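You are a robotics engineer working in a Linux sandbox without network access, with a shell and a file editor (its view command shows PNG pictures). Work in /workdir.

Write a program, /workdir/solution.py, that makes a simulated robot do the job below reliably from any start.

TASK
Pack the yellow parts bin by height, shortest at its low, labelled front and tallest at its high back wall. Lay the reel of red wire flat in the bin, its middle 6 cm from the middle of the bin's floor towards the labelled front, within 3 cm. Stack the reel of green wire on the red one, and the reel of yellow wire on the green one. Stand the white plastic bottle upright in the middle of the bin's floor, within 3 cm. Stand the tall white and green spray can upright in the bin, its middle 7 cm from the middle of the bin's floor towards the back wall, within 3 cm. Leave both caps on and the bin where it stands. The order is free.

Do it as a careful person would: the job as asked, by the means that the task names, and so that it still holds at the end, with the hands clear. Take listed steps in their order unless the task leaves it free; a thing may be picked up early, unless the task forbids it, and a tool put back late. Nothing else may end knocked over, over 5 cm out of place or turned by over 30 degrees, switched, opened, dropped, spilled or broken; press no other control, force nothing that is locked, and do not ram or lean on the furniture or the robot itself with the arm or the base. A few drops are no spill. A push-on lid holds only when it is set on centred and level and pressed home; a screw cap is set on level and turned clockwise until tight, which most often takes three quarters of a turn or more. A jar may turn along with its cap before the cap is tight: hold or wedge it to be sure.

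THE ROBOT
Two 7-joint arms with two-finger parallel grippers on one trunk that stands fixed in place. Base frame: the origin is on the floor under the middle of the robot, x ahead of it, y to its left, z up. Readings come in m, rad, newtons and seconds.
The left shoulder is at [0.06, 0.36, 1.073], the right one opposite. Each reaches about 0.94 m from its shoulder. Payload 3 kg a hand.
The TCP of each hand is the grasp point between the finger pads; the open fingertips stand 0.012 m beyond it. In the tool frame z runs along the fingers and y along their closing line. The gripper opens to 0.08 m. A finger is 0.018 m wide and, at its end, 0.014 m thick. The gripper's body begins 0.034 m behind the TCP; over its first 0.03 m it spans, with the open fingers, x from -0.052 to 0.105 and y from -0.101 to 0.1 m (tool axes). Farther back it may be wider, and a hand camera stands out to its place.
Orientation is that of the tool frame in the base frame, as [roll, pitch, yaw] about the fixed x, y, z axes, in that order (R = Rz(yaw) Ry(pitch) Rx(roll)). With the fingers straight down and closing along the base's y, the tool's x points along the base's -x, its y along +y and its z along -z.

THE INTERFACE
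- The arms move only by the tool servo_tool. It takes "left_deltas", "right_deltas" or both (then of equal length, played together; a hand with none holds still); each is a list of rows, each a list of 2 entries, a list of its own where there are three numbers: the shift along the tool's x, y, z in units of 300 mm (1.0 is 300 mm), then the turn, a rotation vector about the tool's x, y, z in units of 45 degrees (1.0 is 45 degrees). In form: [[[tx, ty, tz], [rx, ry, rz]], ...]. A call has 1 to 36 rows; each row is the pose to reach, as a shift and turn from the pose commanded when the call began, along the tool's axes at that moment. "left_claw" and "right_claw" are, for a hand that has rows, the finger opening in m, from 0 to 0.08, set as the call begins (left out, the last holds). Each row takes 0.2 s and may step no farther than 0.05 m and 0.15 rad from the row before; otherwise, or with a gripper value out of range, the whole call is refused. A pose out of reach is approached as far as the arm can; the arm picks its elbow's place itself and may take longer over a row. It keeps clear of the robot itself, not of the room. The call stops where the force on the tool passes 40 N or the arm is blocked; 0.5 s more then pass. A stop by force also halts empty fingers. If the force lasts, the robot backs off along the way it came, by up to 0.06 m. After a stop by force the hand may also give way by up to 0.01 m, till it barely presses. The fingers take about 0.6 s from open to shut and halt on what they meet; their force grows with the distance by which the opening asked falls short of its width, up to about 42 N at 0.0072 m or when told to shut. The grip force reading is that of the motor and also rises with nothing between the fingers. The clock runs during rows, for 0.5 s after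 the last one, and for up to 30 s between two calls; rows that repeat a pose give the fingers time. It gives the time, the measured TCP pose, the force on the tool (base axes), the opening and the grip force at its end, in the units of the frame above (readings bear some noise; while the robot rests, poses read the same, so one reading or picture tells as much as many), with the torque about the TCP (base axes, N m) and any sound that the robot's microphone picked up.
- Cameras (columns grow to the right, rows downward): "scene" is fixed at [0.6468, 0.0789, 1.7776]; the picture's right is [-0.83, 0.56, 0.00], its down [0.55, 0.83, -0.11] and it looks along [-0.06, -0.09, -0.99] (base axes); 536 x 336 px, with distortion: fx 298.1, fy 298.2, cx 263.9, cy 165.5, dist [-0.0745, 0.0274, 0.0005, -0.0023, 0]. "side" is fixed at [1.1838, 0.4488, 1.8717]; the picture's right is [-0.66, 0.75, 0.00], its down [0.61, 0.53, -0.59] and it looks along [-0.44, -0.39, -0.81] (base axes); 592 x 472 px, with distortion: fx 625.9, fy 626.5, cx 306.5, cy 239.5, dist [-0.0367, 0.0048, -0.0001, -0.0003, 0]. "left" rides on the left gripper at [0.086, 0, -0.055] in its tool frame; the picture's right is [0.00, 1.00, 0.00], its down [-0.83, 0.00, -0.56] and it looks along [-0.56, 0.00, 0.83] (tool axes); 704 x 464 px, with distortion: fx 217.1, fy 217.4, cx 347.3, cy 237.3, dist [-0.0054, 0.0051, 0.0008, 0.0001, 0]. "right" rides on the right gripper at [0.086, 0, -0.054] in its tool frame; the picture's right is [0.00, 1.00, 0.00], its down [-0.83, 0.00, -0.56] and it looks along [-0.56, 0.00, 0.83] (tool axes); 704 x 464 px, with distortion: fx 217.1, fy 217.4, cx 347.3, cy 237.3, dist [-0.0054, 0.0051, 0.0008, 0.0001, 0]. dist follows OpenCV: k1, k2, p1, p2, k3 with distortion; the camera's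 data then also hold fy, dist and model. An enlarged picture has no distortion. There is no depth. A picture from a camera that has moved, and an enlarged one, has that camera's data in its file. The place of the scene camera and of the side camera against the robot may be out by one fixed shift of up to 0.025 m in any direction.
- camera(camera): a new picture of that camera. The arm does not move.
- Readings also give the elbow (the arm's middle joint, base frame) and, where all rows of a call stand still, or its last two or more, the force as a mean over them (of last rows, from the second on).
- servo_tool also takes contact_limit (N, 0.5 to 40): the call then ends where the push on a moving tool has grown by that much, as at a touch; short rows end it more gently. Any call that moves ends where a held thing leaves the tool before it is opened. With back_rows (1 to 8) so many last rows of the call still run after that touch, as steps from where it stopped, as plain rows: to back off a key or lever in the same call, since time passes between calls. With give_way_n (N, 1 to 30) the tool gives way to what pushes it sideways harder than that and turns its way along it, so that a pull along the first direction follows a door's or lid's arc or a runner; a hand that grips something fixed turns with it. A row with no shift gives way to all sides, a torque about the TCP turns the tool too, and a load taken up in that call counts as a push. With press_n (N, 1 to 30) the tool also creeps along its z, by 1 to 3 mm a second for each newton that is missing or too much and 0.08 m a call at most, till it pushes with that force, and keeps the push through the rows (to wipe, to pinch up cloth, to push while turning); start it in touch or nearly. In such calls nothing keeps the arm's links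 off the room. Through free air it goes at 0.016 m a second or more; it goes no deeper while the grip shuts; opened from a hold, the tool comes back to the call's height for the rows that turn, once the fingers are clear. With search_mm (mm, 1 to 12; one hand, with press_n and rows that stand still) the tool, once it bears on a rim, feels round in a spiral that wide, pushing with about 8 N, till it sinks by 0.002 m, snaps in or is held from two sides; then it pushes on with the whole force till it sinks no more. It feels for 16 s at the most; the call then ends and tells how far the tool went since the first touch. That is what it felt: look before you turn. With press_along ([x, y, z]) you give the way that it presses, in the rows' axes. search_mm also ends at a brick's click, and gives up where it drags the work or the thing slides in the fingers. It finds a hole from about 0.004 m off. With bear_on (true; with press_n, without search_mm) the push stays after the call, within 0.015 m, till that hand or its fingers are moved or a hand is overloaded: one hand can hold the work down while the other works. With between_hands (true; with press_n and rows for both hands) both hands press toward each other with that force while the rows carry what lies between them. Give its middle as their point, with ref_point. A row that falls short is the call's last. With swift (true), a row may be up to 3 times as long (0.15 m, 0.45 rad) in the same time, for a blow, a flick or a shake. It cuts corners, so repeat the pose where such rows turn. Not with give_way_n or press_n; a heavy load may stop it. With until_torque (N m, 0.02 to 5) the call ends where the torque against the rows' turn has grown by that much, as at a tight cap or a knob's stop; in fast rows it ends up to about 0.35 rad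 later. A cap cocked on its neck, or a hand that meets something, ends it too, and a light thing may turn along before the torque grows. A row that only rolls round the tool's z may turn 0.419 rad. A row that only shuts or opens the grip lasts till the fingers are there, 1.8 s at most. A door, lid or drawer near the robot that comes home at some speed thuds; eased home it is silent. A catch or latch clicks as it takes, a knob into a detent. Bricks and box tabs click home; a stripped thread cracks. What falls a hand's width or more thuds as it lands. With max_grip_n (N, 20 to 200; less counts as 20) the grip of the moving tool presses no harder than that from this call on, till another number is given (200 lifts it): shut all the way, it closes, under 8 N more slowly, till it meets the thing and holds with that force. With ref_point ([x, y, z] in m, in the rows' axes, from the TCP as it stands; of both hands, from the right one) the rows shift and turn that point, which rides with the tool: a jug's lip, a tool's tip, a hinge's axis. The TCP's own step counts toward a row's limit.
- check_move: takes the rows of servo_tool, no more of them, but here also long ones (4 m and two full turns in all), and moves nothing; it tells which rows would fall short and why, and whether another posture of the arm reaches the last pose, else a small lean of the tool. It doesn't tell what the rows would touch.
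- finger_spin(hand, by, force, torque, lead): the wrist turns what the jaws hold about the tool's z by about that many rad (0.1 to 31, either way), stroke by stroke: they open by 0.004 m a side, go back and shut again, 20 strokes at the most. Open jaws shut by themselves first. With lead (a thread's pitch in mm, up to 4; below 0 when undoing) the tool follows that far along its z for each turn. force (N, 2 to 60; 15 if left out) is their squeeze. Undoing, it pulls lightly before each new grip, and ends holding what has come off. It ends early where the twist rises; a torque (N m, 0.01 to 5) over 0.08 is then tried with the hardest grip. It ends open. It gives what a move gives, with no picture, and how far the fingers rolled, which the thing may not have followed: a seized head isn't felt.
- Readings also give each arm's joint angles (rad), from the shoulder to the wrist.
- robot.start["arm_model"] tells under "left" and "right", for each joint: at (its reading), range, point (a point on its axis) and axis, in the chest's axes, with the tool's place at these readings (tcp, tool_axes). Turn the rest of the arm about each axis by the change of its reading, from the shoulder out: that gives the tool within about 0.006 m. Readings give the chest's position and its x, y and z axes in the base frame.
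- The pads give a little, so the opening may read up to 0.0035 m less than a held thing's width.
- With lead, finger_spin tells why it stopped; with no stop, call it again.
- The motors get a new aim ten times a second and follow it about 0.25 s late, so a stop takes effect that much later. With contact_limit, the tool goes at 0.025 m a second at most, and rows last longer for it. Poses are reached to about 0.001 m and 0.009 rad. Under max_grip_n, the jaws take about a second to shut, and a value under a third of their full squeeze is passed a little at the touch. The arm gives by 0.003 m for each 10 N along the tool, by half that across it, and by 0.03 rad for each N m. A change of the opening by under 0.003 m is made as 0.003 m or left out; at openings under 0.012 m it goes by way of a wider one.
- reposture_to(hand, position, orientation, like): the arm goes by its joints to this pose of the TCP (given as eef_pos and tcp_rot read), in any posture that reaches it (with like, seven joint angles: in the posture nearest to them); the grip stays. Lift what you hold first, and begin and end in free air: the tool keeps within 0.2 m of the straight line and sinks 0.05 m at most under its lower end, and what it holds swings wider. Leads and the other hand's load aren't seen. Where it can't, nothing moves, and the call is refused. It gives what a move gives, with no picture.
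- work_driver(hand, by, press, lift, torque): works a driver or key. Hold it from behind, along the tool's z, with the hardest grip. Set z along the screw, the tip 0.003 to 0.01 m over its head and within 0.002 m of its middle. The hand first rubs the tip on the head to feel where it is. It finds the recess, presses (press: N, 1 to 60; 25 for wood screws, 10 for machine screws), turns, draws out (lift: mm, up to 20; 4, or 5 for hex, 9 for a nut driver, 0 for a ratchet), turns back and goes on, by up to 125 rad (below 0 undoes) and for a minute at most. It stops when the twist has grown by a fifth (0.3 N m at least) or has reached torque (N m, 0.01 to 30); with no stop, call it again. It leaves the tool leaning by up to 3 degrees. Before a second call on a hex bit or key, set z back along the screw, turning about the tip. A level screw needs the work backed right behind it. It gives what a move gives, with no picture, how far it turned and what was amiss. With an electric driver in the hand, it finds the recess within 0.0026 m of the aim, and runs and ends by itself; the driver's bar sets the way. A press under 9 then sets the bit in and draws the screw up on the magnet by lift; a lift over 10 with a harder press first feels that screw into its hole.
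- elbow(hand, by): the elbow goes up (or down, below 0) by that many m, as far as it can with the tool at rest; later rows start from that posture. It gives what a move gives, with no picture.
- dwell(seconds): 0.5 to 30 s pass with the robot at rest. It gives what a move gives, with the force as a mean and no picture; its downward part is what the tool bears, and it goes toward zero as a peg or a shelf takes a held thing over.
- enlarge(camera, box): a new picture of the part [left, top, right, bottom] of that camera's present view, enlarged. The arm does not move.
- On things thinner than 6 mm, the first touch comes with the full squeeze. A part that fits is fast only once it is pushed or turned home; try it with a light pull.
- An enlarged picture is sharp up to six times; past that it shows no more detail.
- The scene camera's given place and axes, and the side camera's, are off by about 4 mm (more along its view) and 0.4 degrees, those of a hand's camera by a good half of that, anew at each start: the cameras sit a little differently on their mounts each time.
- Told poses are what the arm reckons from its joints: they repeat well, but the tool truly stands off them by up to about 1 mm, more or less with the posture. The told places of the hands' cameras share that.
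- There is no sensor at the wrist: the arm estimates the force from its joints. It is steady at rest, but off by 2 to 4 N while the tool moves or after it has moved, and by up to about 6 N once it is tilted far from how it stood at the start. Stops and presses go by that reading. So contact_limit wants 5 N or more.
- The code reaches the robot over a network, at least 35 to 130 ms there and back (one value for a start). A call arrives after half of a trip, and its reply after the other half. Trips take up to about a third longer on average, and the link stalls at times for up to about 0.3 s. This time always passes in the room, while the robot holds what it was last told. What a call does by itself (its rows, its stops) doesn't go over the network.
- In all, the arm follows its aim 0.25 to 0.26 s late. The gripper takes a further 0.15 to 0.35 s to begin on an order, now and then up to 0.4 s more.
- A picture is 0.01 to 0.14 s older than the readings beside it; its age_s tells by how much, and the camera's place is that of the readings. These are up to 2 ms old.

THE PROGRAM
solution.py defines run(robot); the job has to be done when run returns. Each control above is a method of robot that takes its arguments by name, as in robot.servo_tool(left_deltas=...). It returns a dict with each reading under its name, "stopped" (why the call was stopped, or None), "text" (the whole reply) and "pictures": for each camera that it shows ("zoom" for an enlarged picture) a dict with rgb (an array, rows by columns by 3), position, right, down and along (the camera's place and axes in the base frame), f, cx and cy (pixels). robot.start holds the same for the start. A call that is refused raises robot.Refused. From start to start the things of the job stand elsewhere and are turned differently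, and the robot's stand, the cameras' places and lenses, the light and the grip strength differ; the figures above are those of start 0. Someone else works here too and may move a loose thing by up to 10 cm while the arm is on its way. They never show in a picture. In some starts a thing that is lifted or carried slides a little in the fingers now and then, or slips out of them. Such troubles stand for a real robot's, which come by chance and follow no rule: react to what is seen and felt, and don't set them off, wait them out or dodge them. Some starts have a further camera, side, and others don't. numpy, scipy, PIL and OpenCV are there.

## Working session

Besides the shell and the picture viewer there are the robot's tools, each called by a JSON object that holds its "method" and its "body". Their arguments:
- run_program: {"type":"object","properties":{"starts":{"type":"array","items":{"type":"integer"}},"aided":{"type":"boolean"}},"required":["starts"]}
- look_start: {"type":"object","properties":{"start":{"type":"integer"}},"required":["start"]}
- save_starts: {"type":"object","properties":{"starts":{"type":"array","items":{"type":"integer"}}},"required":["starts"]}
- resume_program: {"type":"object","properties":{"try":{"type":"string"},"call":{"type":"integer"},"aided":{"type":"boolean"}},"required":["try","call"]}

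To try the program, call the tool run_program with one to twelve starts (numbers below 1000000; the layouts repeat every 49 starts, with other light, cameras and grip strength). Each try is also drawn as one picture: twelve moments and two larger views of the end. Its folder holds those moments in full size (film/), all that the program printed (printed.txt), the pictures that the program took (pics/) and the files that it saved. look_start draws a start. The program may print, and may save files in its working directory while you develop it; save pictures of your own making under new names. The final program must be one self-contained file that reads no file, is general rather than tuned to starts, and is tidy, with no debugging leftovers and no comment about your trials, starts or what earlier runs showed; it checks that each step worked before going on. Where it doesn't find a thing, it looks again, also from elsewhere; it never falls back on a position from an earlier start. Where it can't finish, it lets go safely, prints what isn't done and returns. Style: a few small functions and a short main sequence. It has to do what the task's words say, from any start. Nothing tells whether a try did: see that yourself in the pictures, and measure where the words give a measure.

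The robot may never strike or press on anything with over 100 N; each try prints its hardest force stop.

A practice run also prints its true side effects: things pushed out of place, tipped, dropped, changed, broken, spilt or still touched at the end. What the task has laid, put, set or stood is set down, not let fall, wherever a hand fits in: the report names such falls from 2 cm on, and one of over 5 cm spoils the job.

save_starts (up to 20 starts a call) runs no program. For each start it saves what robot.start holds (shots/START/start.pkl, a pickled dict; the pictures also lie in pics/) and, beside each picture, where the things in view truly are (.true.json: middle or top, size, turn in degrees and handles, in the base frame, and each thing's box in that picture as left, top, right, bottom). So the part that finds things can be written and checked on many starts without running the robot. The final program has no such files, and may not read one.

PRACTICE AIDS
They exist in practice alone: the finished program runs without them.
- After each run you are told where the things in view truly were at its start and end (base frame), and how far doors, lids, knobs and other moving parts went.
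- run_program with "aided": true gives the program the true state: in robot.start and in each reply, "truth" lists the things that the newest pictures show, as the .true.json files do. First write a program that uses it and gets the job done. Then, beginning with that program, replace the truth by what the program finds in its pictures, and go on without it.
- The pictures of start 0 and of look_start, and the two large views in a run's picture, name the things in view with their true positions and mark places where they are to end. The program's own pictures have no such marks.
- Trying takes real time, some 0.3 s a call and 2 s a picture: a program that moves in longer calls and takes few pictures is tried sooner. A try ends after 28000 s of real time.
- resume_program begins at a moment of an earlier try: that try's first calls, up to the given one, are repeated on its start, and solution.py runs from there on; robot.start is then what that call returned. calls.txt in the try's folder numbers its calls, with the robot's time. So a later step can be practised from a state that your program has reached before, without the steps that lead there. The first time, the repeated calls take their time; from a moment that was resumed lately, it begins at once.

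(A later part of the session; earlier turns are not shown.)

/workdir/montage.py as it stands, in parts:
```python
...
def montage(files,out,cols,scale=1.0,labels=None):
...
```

View /workdir/runs/006_start4/film.png

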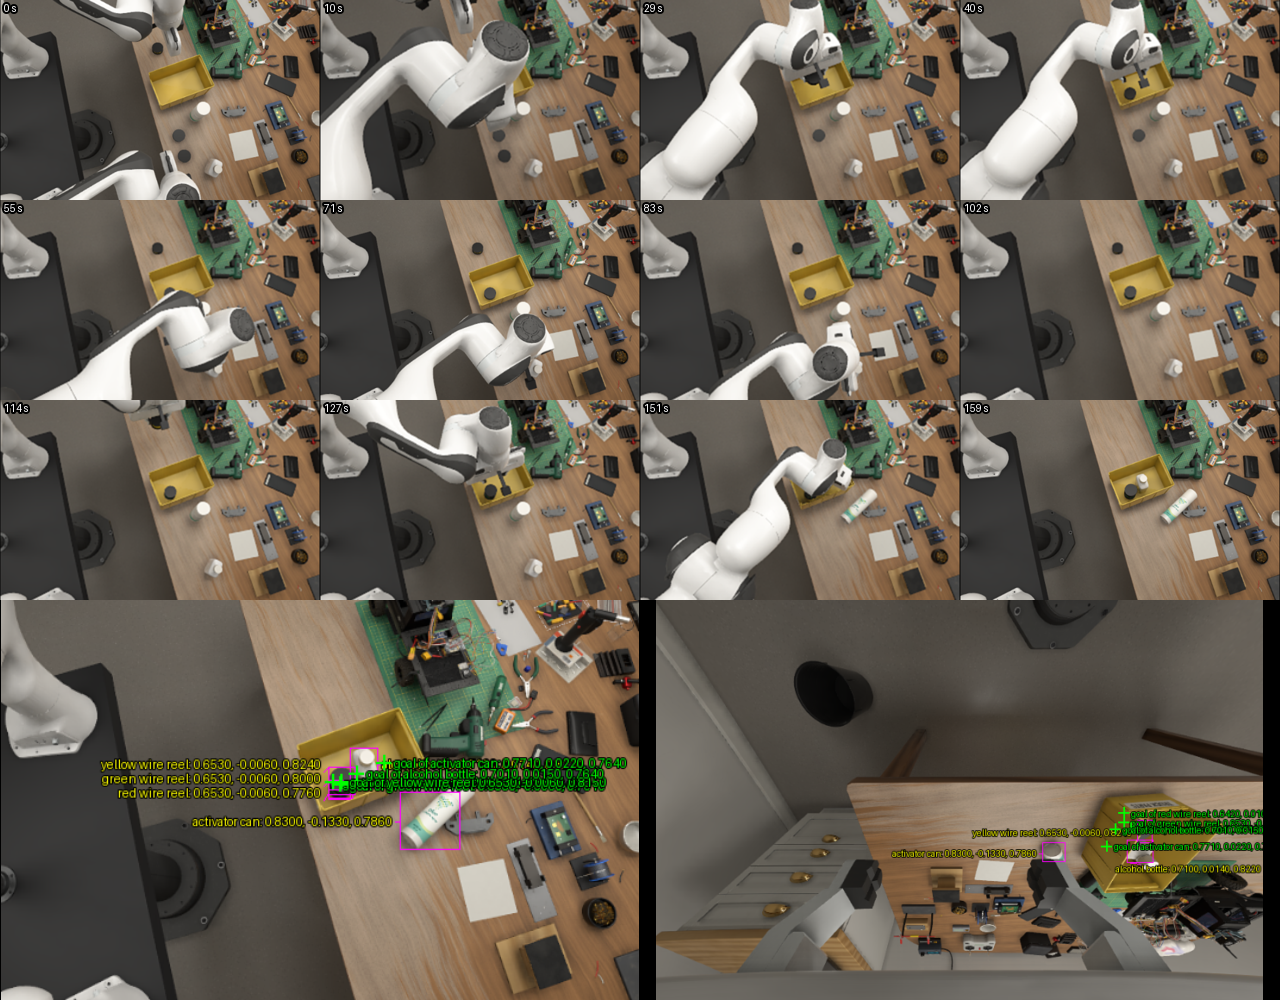

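```bash
cd /workdir && ls && cat src/a_geom.py src/b_arm.py src/aided_main.py
```

```text
base.py
dev
g1.py
g2.py
handgeo.py
kin.py
lib_dev.py
montage.py
opt1.py
p1.py
pics
r1.py
runs
shots
solution.py
src
start0
t2.py
t_plan.py
import numpy as np
import cv2
from scipy.spatial import ConvexHull
from scipy.spatial.transform import Rotation

BENCH = 0.76
FLOOR = BENCH + 0.004
UP = np.array([0.0, 0.0, 1.0])
HANDS = ("right", "left")
HEIGHT = {"reel": 0.024, "bottle": 0.119, "can": 0.185}
WIDTH = {"reel": 0.054, "bottle": 0.031, "can": 0.053}
GRIP_Z = {"reel": 0.029, "bottle": 0.111, "can": 0.168}
REEL_PITCH = np.radians(21)


def kind(name):
    return name.split()[-1]


def wrap(angle, period=2 * np.pi):
    return (angle + period / 2) % period - period / 2


def turn(yaw, pitch=0.0):
    yaw, pitch = np.broadcast_arrays(yaw, pitch)
    return Rotation.from_euler("ZY", np.stack([yaw, pitch], -1)).as_matrix()


def tool_axes(yaw, pitch):
    return turn(yaw, np.pi + pitch)


def box(x0, x1, y0, y1, z0, z1):
    return np.array([(x, y, z) for x in (x0, x1) for y in (y0, y1) for z in (z0, z1)])


def drum(radius, z0, z1, sides=32):
    angles = np.arange(sides) * 2 * np.pi / sides
    return np.array([(radius * np.cos(a), radius * np.sin(a), z) for a in angles for z in (z0, z1)])


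def skin(corners, spacing=0.006):
    """Points spread over the surface of a convex body."""
    points = [corners]
    for a, b, c in corners[ConvexHull(corners).simplices]:
        n = int(np.linalg.norm([a - b, b - c, c - a], axis=1).max() / spacing * 1.5) + 2
        i, j = np.mgrid[0:1:n * 1j, 0:1:n * 1j].reshape(2, -1, 1)
        points.append((a + i * (b - a) + j * (c - a))[(i + j <= 1.001)[:, 0]])
    points = np.concatenate(points)
    return points[np.unique(np.round(points / spacing), axis=0, return_index=True)[1]]


HAND = np.concatenate([skin(part) for part in (
    np.vstack([box(-.017, .017, -.097, .097, -.034, -.04), box(-.021, .021, -.103, .103, -.046, -.11),
               drum(.032, -.092, -.107, 12)]),
    np.vstack([drum(.044, -.109, -.17, 16), box(-.033, .033, -.088, .088, -.113, -.14)]),
    box(-.052, -.028, -.017, .017, -.045, -.083),
    np.array([(x, y, z) for x, z in ((.097, -.049), (.112, -.071), (.091, -.086), (.076, -.064)) for y in (-.02, .02)]),
    np.array([(x, y, z) for x, z in ((.028, -.089), (.033, -.101), (.08, -.067), (.085, -.079)) for y in (-.008, .008)]))])
FINGER = skin(np.vstack([box(-.009, .009, 0, .014, .012, -.006), box(-.011, .011, .012, .026, -.024, -.034)]), 0.004)

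BIN_WALLS = [(0, .0725, .1175, .0025, .125), (0, -.0725, .1175, .0025, .125), (.113, 0, .0045, .075, .125),
             (-.1145, 0, .003, .075, .065), (-.116, .068, .002, .007, .125), (-.116, -.068, .002, .007, .125)]


def blocks(name, pose):
    """A thing as upright prisms: (x, y, yaw, half length, half width, corner radius, top)."""
    x, y, z, yaw, tilt = pose
    if name == "bin":
        return [(*(pose[:2] + turn(yaw)[:2, :2] @ (u, v)), yaw, a, b, 0, BENCH + top) for u, v, a, b, top in BIN_WALLS]
    h, r = HEIGHT[kind(name)] / 2, WIDTH[kind(name)] / 2
    if abs(tilt) > 0.3:
        return [(x, y, yaw, h, max(r, 0.034 * (name == "bottle")), 0, z + 0.034)]
    body = [(x, y, yaw, .021, .034, .008, z + h - 0.02)] * (name == "bottle")
    return body + [(x, y, yaw, r, r, r, z + h)]


def distance(points, prisms):
    """How far points stand off the nearest prism."""
    best = np.full(points.shape[:-1], 1.0, np.float32)
    for x, y, yaw, a, b, r, top in prisms:
        dx, dy = points[..., 0] - x, points[..., 1] - y
        u = np.maximum(np.abs(dx * np.cos(yaw) + dy * np.sin(yaw)) - a + r, 0)
        v = np.maximum(np.abs(dy * np.cos(yaw) - dx * np.sin(yaw)) - b + r, 0)
        side = np.maximum(np.hypot(u, v) - r, 0)
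        best = np.minimum(best, np.hypot(side, np.maximum(points[..., 2] - top, 0)))
    return best


class Arm:
    """One arm: its kinematics and its moves. A tool pose is (x, y, z, yaw, pitch)."""

    def __init__(self, robot, hand, readings):
        self.robot, self.hand, self.readings = robot, hand, readings
        model = robot.start["arm_model"][hand]
        chest, origin = np.array(robot.start["chest axes"]).T, np.array(robot.start["chest position"])
        self.rest, self.limits = np.array(model["at"]), np.array(model["range"])
        self.points, self.axes = model["point"] @ chest.T + origin, model["axis"] @ chest.T
        self.tcp, self.tool = chest @ model["tcp"] + origin, chest @ np.transpose(model["tool_axes"])
        self.shoulder, self.side = self.points[0], np.sign(self.points[0, 1])

    def read(self, what):
        return np.array(self.readings[f"{self.hand}_{what}"])

    def frame(self):
        return self.read("eef_pos"), Rotation.from_euler("xyz", self.read("tcp_rot")).as_matrix()

    def pose(self):
        place, axes = self.frame()
        yaw = np.arctan2(-axes[0, 1], axes[1, 1])
        return np.array([*place, yaw, np.arctan2(axes[2, 0], -axes[2, 2])])

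    def forward(self, joints):
        spin, shift, axes, points = np.tile(np.eye(3), (len(joints), 1, 1)), 0, [], []
        for axis, point, angle in zip(self.axes, self.points, (joints - self.rest).T):
            axes.append(spin @ axis)
            points.append(spin @ point + shift)
            spin = spin @ Rotation.from_rotvec(angle[:, None] * axis).as_matrix()
            shift = points[-1] - spin @ point
        return spin @ self.tcp + shift, spin @ self.tool, np.stack(axes, 1), np.stack(points, 1)

    def bearing(self, places):
        return np.arctan2(places[..., 1] - self.shoulder[1], places[..., 0] - self.shoulder[0])

    def roll(self, poses):
        """Roughly the last joint's angle at these poses."""
        yaw0 = np.arctan2(-self.tool[0, 1], self.tool[1, 1])
        twist = poses[..., 3] - yaw0 - self.bearing(poses) + self.bearing(self.tcp)
        middle = self.limits[6].mean()
        return middle + wrap(self.rest[6] + np.sign(self.axes[6, 2]) * twist - middle)

    def solve(self, poses):
        """For tool poses: whether they are reached, the joint angles and the joints' places."""
        low, high = self.limits[:, 0] + 0.08, self.limits[:, 1] - 0.08
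        low[3] = 0.7
        joints = np.tile(self.rest, (len(poses), 1))
        joints[:, 0] += np.sign(self.axes[0, 2]) * (self.bearing(poses) - self.bearing(self.tcp))
        joints[:, 6] = self.roll(poses).clip(low[6], high[6])
        wanted = tool_axes(poses[:, 3], poses[:, 4])
        for _ in range(25):
            place, tool, axes, points = self.forward(joints)
            twist = Rotation.from_matrix(wanted @ tool.transpose(0, 2, 1)).as_rotvec()
            error = np.hstack([poses[:, :3] - place, 0.3 * twist])
            jac = np.concatenate([np.cross(axes, place[:, None] - points), 0.3 * axes], 2)
            for _ in range(2):
                step = (jac @ np.linalg.solve(jac.transpose(0, 2, 1) @ jac + 4e-4 * np.eye(6), error[..., None]))[..., 0]
                jac = jac * ~((joints <= low) & (step < 0) | (joints >= high) & (step > 0))[..., None]
            joints = (joints + step / np.maximum(1, np.abs(step).max(1, keepdims=True) / 0.4)).clip(low, high)
        return (np.linalg.norm(error, axis=1) < 0.001) & (np.abs(joints[:, 2]) < 0.7), joints, points

    def path(self, start, roll, goal, step):
        """Poses from start to goal, turning the way that the last joint allows. Also that joint's end angle."""
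        goal = np.array(goal, float)
        spin = wrap(goal[3] - start[3])
        if abs(spin) > 0.3:
            end = self.solve(goal[None])[1][0, 6]
            expected = np.sign(self.axes[6, 2]) * (end - roll) + self.bearing(goal) - self.bearing(start)
            spin, roll = expected + wrap(spin - expected), end
        goal[3] = start[3] + spin
        n = int(max(np.linalg.norm(goal[:3] - start[:3]) / step, np.hypot(*(goal - start)[3:]) / 0.12)) + 1
        poses = np.linspace(start, goal, n + 1)
        wrists = poses[:, :3] - 0.207 * tool_axes(poses[:, 3], poses[:, 4])[:, :, 2] - self.shoulder
        reach = np.linalg.norm(wrists, axis=1)
        excess = np.maximum(reach - np.maximum(0.77, np.linspace(reach[0], reach[-1], n + 1)), 0)
        poses[:, :2] -= wrists[:, :2] * (excess / reach)[:, None]
        return poses[1:], roll

    def rows(self, poses):
        place, axes = self.frame()
        shifts = (poses[:, :3] - place) @ axes / 0.3
        turns = Rotation.from_matrix(axes.T @ tool_axes(poses[:, 3], poses[:, 4])).as_rotvec() / (np.pi / 4)
        return np.stack([shifts, turns], 1).tolist()

    def servo(self, rows, claw=None, **options):
        options[f"{self.hand}_deltas"] = rows
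        if claw is not None:
            options[f"{self.hand}_claw"] = float(np.clip(claw, 0, 0.08))
        self.readings.update(self.robot.servo_tool(**options))
        return not self.readings["stopped"]

    def move(self, goal, step=0.035, **options):
        """Go straight to a pose; False if something stopped the arm."""
        poses = self.path(self.pose(), self.read("joint angles")[6], goal, step)[0]
        for part in np.array_split(poses, len(poses) // 22 + 1):
            if not self.servo(self.rows(part), **options):
                return False
        return True

    def fingers(self, gap):
        self.servo([[[0, 0, 0], [0, 0, 0]]] * 4, claw=gap)
        return self.read("finger_gap")

import pickle
TRAVEL = {"reel": BENCH + 0.26, "bottle": BENCH + 0.28, "can": BENCH + 0.33}
TRUE = {"red reel": "red wire reel", "green reel": "green wire reel", "yellow reel": "yellow wire reel",
        "bottle": "alcohol bottle", "can": "activator can", "bin": "parts bin"}

def at_height(pose, z):
    return np.array([pose[0], pose[1], z, pose[3], pose[4]])

def clearance(arm, poses, gap, prisms, top):
    poses = np.array(poses)
    reached, joints, points = arm.solve(poses)
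    high = poses.copy(); high[:, 2] = top
    reached &= arm.solve(high)[0]
    finger = FINGER + (0, gap / 2, 0)
    hand = np.vstack([HAND, finger, finger * (1, -1, 1)])
    room = np.full(len(poses), -1.0)
    for i in np.flatnonzero(reached):
        near = [p for p in prisms if np.hypot(*(poses[i, :2] - p[:2])) < 0.3 + p[3]]
        body = hand @ tool_axes(*poses[i, 3:]).T + poses[i, :3]
        wrist = np.vstack([np.linspace(2.07 * points[i, 6] - 1.07 * poses[i, :3], points[i, 5], 4), np.linspace(points[i, 5], points[i, 3], 8)])
        room[i] = min(distance(body, near).min(), distance(wrist, prisms).min() - 0.058, body[:, 2].min() - BENCH + 0.02)
    strain = np.maximum(1.1 - joints[:, 3], 0) + np.maximum(np.abs(joints[:, 6] - arm.limits[6].mean()) - 2.5, 0)
    return room, strain

class Job:
    def __init__(s, robot):
        s.robot = robot; s.readings = dict(robot.start); s.world = {}; s.log = []
        s.arms = [Arm(robot, h, s.readings) for h in HANDS]
        s.absorb(robot.start)
    def absorb(s, r):
        for n, t in TRUE.items():
            for x in r['truth']:
                if x['name'] == t and 'centre' in x:
                    c = x['centre']; k = kind(n)
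                    z = BENCH if n == 'bin' else c[2] + {'reel': 0, 'bottle': 0.0015, 'can': 0.015}[k]
                    s.world[n] = np.array([c[0], c[1], z, np.radians(x['yaw'] + 90), np.radians(x['tilt'])])
    def look(s, cam, tag, name=None):
        r = s.robot.camera(camera=cam); s.absorb(r)
        p = dict(r['pictures'][cam]); p['rgb'] = cv2.imencode('.png', p['rgb'])[1]
        s.log.append(dict(tag=tag, name=name, cam=cam, pic=p, truth=[t for t in r['truth'] if t['name'] in list(TRUE.values()) + ['lid', 'can cap']],
                          world={k: v.copy() for k, v in s.world.items()}, readings={k: v for k, v in s.readings.items() if k.startswith(HANDS) or k == 't'}))
    def prisms(s, but):
        return [b for n, p in s.world.items() if n != but for b in blocks(n, p)]
    def in_bin(s, u, v):
        b = s.world['bin']; return b[:2] + turn(b[3])[:2, :2] @ (u, v)
    def plan(s, name):
        k = kind(name); me = s.world[name]; b = s.world['bin']; best = (-9, None)
        yaws = np.radians(np.arange(0, 360, 10)); prisms = s.prisms(name); gap = WIDTH[k]
        for arm in s.arms:
            if arm.side * me[1] < (-0.35 if name in ('yellow reel','bottle','can') else -0.02): continue
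            for pitch in np.radians({'red reel': [21], 'green reel': [21, 15], 'yellow reel': [0, 10, 20], 'bottle': [-10, 0, 12, 24, 34], 'can': [-20, 0, 15, 30, 42]}[name]):
                picks = [[*me[:2], me[2] - HEIGHT[k] / 2 + GRIP_Z[k], y, pitch] for y in yaws]
                if name == 'red reel':
                    puts = [[*s.in_bin(-0.051, side * 0.014), BENCH + 0.047, b[3] - side * np.pi / 2, pitch] for side in (1, -1)]
                elif k == 'reel':
                    under = s.world['red reel' if name == 'green reel' else 'green reel']
                    puts = [[*under[:2], under[2] + 0.012 + GRIP_Z[k], b[3] + y, pitch] for y in yaws]
                else:
                    puts = [[*s.in_bin(0.009 if k == 'bottle' else 0.073, 0), FLOOR + GRIP_Z[k], b[3] + y, pitch] for y in yaws]
                picks, puts = np.array(picks), np.array(puts)
                r2, s2 = clearance(arm, puts, gap + 0.008, [p for p in prisms if p[6] > BENCH + 0.06 or k != 'reel'] if name != 'yellow reel' else prisms, TRAVEL[k])
                if r2.max() <= 0: continue
                r1, s1 = clearance(arm, picks, gap + 0.02, prisms, TRAVEL[k])
                spin = wrap(puts[None, :, 3] - picks[:, None, 3])
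                merit = (np.minimum(r1, 0.025) - 0.02 * s1)[:, None] + (np.minimum(r2, 0.02) - 0.02 * s2)[None] - 0.001 * abs(spin) - 0.004 * abs(pitch)
                merit[(r1 < 0.005)] = -9; merit[:, r2 < 0.001] = -9
                if k == 'bottle':
                    skew = abs(wrap(me[3] + spin - b[3], np.pi)); merit -= 0.02 * skew; merit[skew > 0.3] = -9
                i, j = np.unravel_index(merit.argmax(), merit.shape)
                if merit[i, j] > best[0]: best = (merit[i, j], (arm, picks[i], puts[j], r1[i], r2[j]))
        return best[1]
    def park(s, arm):
        goal = [0.42, arm.side * 0.45, 1.12, 0, 0]
        if np.linalg.norm(arm.pose()[:3] - goal[:3]) > 0.01: arm.move(goal, claw=0.08)
    def say(s, tag, arm, name):
        p = arm.pose(); w = s.world[name]
        print(f"  {tag:6s} t={s.readings['t']:.0f} rel", np.round(1000 * ((w[:3] - p[:3]) @ turn(p[3]))).astype(int), 'tilt', round(np.degrees(w[4])), 'z', round(p[2] - BENCH, 4), 'gap', arm.read('finger_gap'), s.readings['stopped'] and s.readings['stopped'][:90] or '', s.readings.get('sound', ''))
    def transfer(s, name):
        k = kind(name)
        for attempt in range(4):
            if s.world[name][4] > 0.2: print('TOPPLED', name, s.world[name]); return False
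            plan = s.plan(name)
            if not plan: print('NOPLAN', name, s.world); return False
            arm, pick, put, r1, r2 = plan
            print(name, arm.hand, np.round(pick, 3), np.round(put, 3), round(r1, 4), round(r2, 4))
            for other in s.arms:
                if other is not arm: s.park(other)
            before = {n: p.copy() for n, p in s.world.items()}
            def moved(tag):
                m = [n for n in before if np.linalg.norm(before[n][:2] - s.world[n][:2]) > 0.004]
                if m: print('MOVED', tag, [(n, np.round(s.world[n] - before[n], 3)) for n in m])
                return m
            arm.move(at_height(arm.pose(), max(arm.pose()[2], TRAVEL[k])))
            arm.move(at_height(pick, TRAVEL[k]), claw=WIDTH[k] + 0.02); s.look(arm.hand, 'hover', name)
            if moved('hover'): continue
            arm.move(at_height(pick, pick[2] + 0.055)); s.look(arm.hand, 'near', name)
            if moved('near'): continue
            arm.move(pick, 0.015); s.look(arm.hand, 'at', name)
            if moved('at'): continue
            arm.fingers(0); s.say('shut', arm, name)
            ok = arm.move(at_height(pick, TRAVEL[k]), 0.03); s.look(arm.hand, 'lifted', name); s.say('lifted', arm, name)
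            if ok:
                ok = arm.move(at_height(put, TRAVEL[k]), 0.03); s.look(arm.hand, 'over', name); s.say('over', arm, name)
            if ok:
                ok = arm.move(at_height(put, put[2] + 0.025), 0.02)
            if not ok or arm.read('finger_gap') < 0.02:
                print('SLIP', s.readings['text'][-400:]); s.robot.dwell(seconds=2); s.look('scene', 'lost', name); s.look(arm.hand, 'lost', name); s.say('lost', arm, name); continue
            arm.move(at_height(put, put[2] - 0.006), 0.003, contact_limit=6); s.look(arm.hand, 'down', name); s.say('down', arm, name)
            arm.fingers(arm.read('finger_gap') + 0.009)
            arm.move(at_height(put, TRAVEL[k]), 0.03); s.look(arm.hand, 'done', name); s.say('done', arm, name)
            return True

def run(robot):
    s = Job(robot)
    try:
        for arm in s.arms: arm.move([0.58, arm.side * 0.36, 1.18, 0, 0.1])
        for arm in s.arms: s.look(arm.hand, 'survey')
        for arm, y in zip(s.arms, (-0.1, 0.16)): arm.move([0.58, y, 1.18, 0, 0.1])
        for arm in s.arms: s.look(arm.hand, 'survey')
        for name in list(TRUE)[:5]:
            if not s.transfer(name): break
        for arm in s.arms: s.park(arm)
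        s.look('scene', 'end')
    finally:
        pickle.dump(s.log, open('log.pkl', 'wb'))
```

```bash
cd /workdir && cat lib_dev.py montage.py base.py t_plan.py && ls runs dev | head -100
```

```text
import json,glob,pickle,numpy as np
def truth(s):
    T={}
    for f in sorted(glob.glob(f'shots/{s}/pics/*.true.json')):
        for t in json.load(open(f))['things']:
            n=t['name']
            if n=='parts bin' and 'top' in t: n='floor'
            T.setdefault(n,t)
    return T
def start(s): return pickle.load(open(f'shots/{s}/start.pkl','rb'))
import sys,cv2,numpy as np
def montage(files,out,cols,scale=1.0,labels=None):
    ims=[cv2.imread(f) if isinstance(f,str) else f for f in files]
    ims=[cv2.resize(i,None,fx=scale,fy=scale,interpolation=cv2.INTER_CUBIC if scale>1 else cv2.INTER_AREA) for i in ims]
    h=max(i.shape[0] for i in ims); w=max(i.shape[1] for i in ims)
    rows=(len(ims)+cols-1)//cols
    M=np.zeros((rows*h,cols*w,3),np.uint8)
    for k,i in enumerate(ims):
        r,c=divmod(k,cols); M[r*h:r*h+i.shape[0],c*w:c*w+i.shape[1]]=i
        if labels: cv2.putText(M,str(labels[k]),(c*w+4,r*h+16),0,0.55,(255,0,255),2)
    cv2.imwrite(out,M)
import numpy as np, cv2, pickle
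from scipy.spatial.transform import Rotation as Rot

def down(yaw=0.0, pitch=0.0):
    """yaw 0: camera toward robot. pitch>0: camera side rises"""
    return Rot.from_euler('z', yaw) * Rot.from_euler('y', np.pi) * Rot.from_euler('y', pitch)

class Bot:
    def __init__(s, robot):
        s.r = robot; s.last = robot.start
    def pose(s, h):
        return np.array(s.last[h+'_eef_pos']), Rot.from_euler('xyz', s.last[h+'_tcp_rot'])
    def move(s, h, p=None, R=None, claw=None, step=0.04, turn=0.14, hold=0, **kw):
        p0, R0 = s.pose(h)
        p = p0 if p is None else np.array(p, float); R = R0 if R is None else R
        while True:
            p0, R0 = s.pose(h)
            d = R0.inv().apply(p - p0); w = (R0.inv()*R).as_rotvec()
            n = max(1, int(np.ceil(max(np.linalg.norm(d)/step, np.linalg.norm(w)/turn))))
            m = min(n, 36-hold)
            rows = [[list(d*k/n/0.3), list(w*k/n/(np.pi/4))] for k in range(1, m+1)]
            rows += [rows[-1]]*hold
            a = {h+'_deltas': rows}
            if claw is not None: a[h+'_claw'] = claw
            s.last = s.r.servo_tool(**a, **kw)
            if m == n or s.last['stopped']: break
        if s.last['stopped']: print('STOP', s.last['stopped'])
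        return s.last
    def err(s,h,p,R):
        p0,R0=s.pose(h); return np.round(p0-p,4), round(float((R0.inv()*R).magnitude()),3)
def project(cam, P):
    P=np.atleast_2d(P)-cam['position']
    X=np.stack([P@cam['right'],P@cam['down'],P@cam['along']],1)
    K=np.array([[cam['f'],0,cam['cx']],[0,cam.get('fy',cam['f']),cam['cy']],[0,0,1]])
    return cv2.projectPoints(X,np.zeros(3),np.zeros(3),K,np.array(cam.get('dist',np.zeros(5)),float))[0][:,0]
import time,sys
from lib_dev import *
import solution as S
class R: pass
for s in range(39):
    r=R(); r.start=start(s); r.start['truth']=list(truth(s).values())
    j=S.Job(r); o=f'{s:2d}'; t=time.time()
    for n in list(S.TRUE)[:5]:
        p=j.plan(n); k=S.kind(n)
        if p: 
            arm,pick,put,r1,r2=p; o+=f' | {arm.hand[0]} p{np.degrees(pick[4]):3.0f} {r1*1000:3.0f} {r2*1000:3.0f}'
            j.world[n][:2]=put[:2]
        else:
            o+=' | NONE          '
            j.world[n][:2]=j.in_bin(*{'reel':(-.051,.014),'bottle':(.009,0),'can':(.073,0)}[k])
        j.world[n][2]=S.FLOOR+{'red reel':.012,'green reel':.036,'yellow reel':.06,'bottle':.06,'can':.0925}[n]; j.world[n][3]=j.world['bin'][3]
    print(o,round(time.time()-t,1),flush=True)
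print(len(S.HAND))
dev:
m0.png
m1.png

runs:
003_start1
004_start29
005_start29
006_start0
006_start1
006_start10
006_start11
006_start12
006_start13
006_start14
006_start4
006_start5
006_start7
006_start8
006_start9
```

View /workdir/start0/pics/000_side.png

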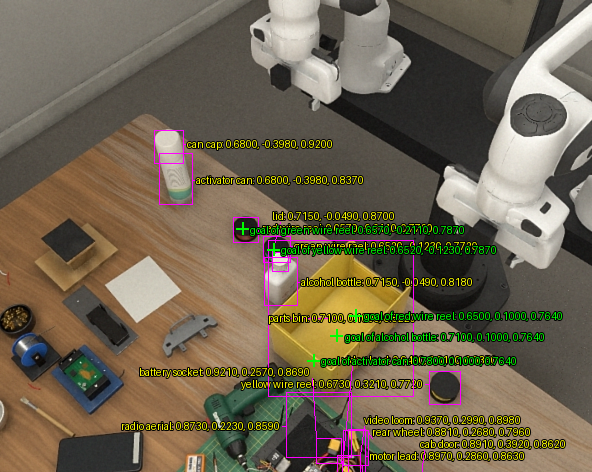

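```bash
cd /workdir && cat runs/006_start5/printed.txt | cut -c1-250 | head -80; ls runs/006_start5 runs/006_start5/pics | head -60
```

```text
red reel right [ 0.616 -0.235  0.789  1.92   0.367] [0.609 0.086 0.807 1.571 0.367] 0.012 0.0035
  shut   t=21 rel [  0   0 -17] tilt 0 z 0.0288 gap 0.0529  
  lifted t=24 rel [  1  -1 -17] tilt 0 z 0.2606 gap 0.0529  
  over   t=27 rel [  1   1 -17] tilt 0 z 0.2599 gap 0.0529  
  down   t=32 rel [  0   0 -16] tilt 0 z 0.0415 gap 0.0529  
  done   t=36 rel [   0    2 -244] tilt 0 z 0.2604 gap 0.0619  
green reel right [ 0.64  -0.125  0.789  1.396  0.262] [0.608 0.086 0.817 1.396 0.262] 0.0288 0.0081
  shut   t=45 rel [  1   0 -17] tilt 0 z 0.0289 gap 0.0529  
  lifted t=48 rel [  1   1 -16] tilt 0 z 0.2605 gap 0.0529  
  over   t=50 rel [  0   1 -17] tilt 1 z 0.2589 gap 0.0529  
  down   t=55 rel [  1   1 -18] tilt 0 z 0.0576 gap 0.0522 stopped in row 10 (right hand): the force on the tool changed by as much as was asked; the 
  done   t=59 rel [   1    1 -219] tilt 0 z 0.2594 gap 0.0612  
yellow reel left [0.604 0.325 0.789 1.396 0.175] [0.607 0.087 0.841 1.396 0.175] 0.0356 0.0136
  shut   t=73 rel [ -1   0 -17] tilt 0 z 0.0289 gap 0.0527  
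  lifted t=76 rel [ -1   1 -16] tilt 0 z 0.2592 gap 0.0527  
  over   t=77 rel [  26    2 -248] tilt 0 z 0.2604 gap 0.0237 stopped in row 5 (left hand): the held thing left the tool; the commanded pose is now the  
SLIP les: [-0.098, -0.597, -0.124, 2.512, -0.077, 1.229, -0.168]
right_elbow: [-0.0499, -0.3591, 1.3799]
left joints allow a turn about the tool's z of: [5.236, -0.524]
chest position: [0.0002, 0.0, 1.073]
chest axes: [[1.0, 0.0001, -0.0002], [-0.0001, 1.0, -0.0001], [0.0002, 0.0001, 1.0]]
heard: thud
stopped in row 5 (left hand): the held thing left the tool; the commanded pose is now the measured one
  lost   t=77 rel [  26    2 -248] tilt 0 z 0.2604 gap 0.0237 stopped in row 5 (left hand): the held thing left the tool; the commanded pose is now the  
NOPLAN yellow reel {'red reel': array([0.608     , 0.086     , 0.776     , 2.87979327, 0.        ]), 'green reel': array([0.607     , 0.087     , 0.8       , 2.82743339, 0.        ]), 'yellow reel': array([0.609     , 0.222     , 0.772     , 1.884955
runs/006_start5:
calls.txt
film
film.png
log.pkl
pics
printed.txt
solution.py

runs/006_start5/pics:
000_left.json
000_left.png
000_right.json
000_right.png
000_scene.json
000_scene.png
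000_side.json
000_side.png
003_right.json
003_right.png
004_left.json
004_left.png
008_right.json
008_right.png
009_left.json
009_left.png
014_right.json
014_right.png
017_right.json
017_right.png
019_right.json
019_right.png
023_right.json
023_right.png
025_right.json
025_right.png
029_right.json
029_right.png
033_right.json
033_right.png
036_right.json
036_right.png
039_right.json
039_right.png
041_right.json
041_right.png
045_right.json
045_right.png
047_right.json
047_right.png
051_right.json
051_right.png
054_right.json
054_right.png
059_left.json
059_left.png
062_left.json
062_left.png
064_left.json
064_left.png
```

```bash
cd /workdir && cat >> lib_dev.py <<'E'
import cv2
def log(run):
    L=pickle.load(open(f'runs/{run}/log.pkl','rb'))
    for e in L:
        if e.get('pic') is not None and e['pic']['rgb'].ndim<3: e['pic']['rgb']=cv2.imdecode(e['pic']['rgb'],1)
    return L
E
python3 -c "
from lib_dev import *; from montage import montage
L=log('006_start7')
print([(i,e['tag'],e['name']) for i,e in enumerate(L)])
montage([e['pic']['rgb'][:,:,::-1].copy() for e in L[:4]],'dev/m0.png',2)
montage([e['pic']['rgb'][:,:,::-1].copy() for e in L[4:13]],'dev/m1.png',3,0.8,[e['tag'] for e in L[4:13]])
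for s in (0,4,5,9,14,1,7,8,10,11,12,13):
    print(s,[l[:75] for l in open(f'runs/006_start{s}/printed.txt') if l.startswith('  lost')].__len__(), [l[:60] for l in open(f'runs/006_start{s}/printed.txt') if l.startswith('MOVED')])
"
```

```text
[(0, 'survey', None), (1, 'survey', None), (2, 'survey', None), (3, 'survey', None), (4, 'hover', 'red reel'), (5, 'near', 'red reel'), (6, 'at', 'red reel'), (7, 'lifted', 'red reel'), (8, 'over', 'red reel'), (9, 'down', 'red reel'), (10, 'done', 'red reel'), (11, 'hover', 'green reel'), (12, 'near', 'green reel'), (13, 'at', 'green reel'), (14, 'lifted', 'green reel'), (15, 'over', 'green reel'), (16, 'down', 'green reel'), (17, 'done', 'green reel'), (18, 'hover', 'yellow reel'), (19, 'near', 'yellow reel'), (20, 'at', 'yellow reel'), (21, 'lifted', 'yellow reel'), (22, 'over', 'yellow reel'), (23, 'down', 'yellow reel'), (24, 'done', 'yellow reel'), (25, 'hover', 'bottle'), (26, 'near', 'bottle'), (27, 'at', 'bottle'), (28, 'lifted', 'bottle'), (29, 'over', 'bottle'), (30, 'down', 'bottle'), (31, 'done', 'bottle'), (32, 'hover', 'can'), (33, 'near', 'can'), (34, 'at', 'can'), (35, 'lifted', 'can'), (36, 'over', 'can'), (37, 'down', 'can'), (38, 'done', 'can'), (39, 'end', None)]
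0 1 []
4 1 ["MOVED near [('green reel', array([ 0.007, -0.047,  0.   ,  0", "MOVED hover [('green reel', array([ 0.005, -0.044,  0.   ,  "]
5 1 []
9 2 []
14 1 []
1 1 []
7 0 []
8 2 []
10 2 []
11 0 []
12 0 ["MOVED at [('yellow reel', array([ 0.049, -0.02 ,  0.   , -0."]
13 0 []
```

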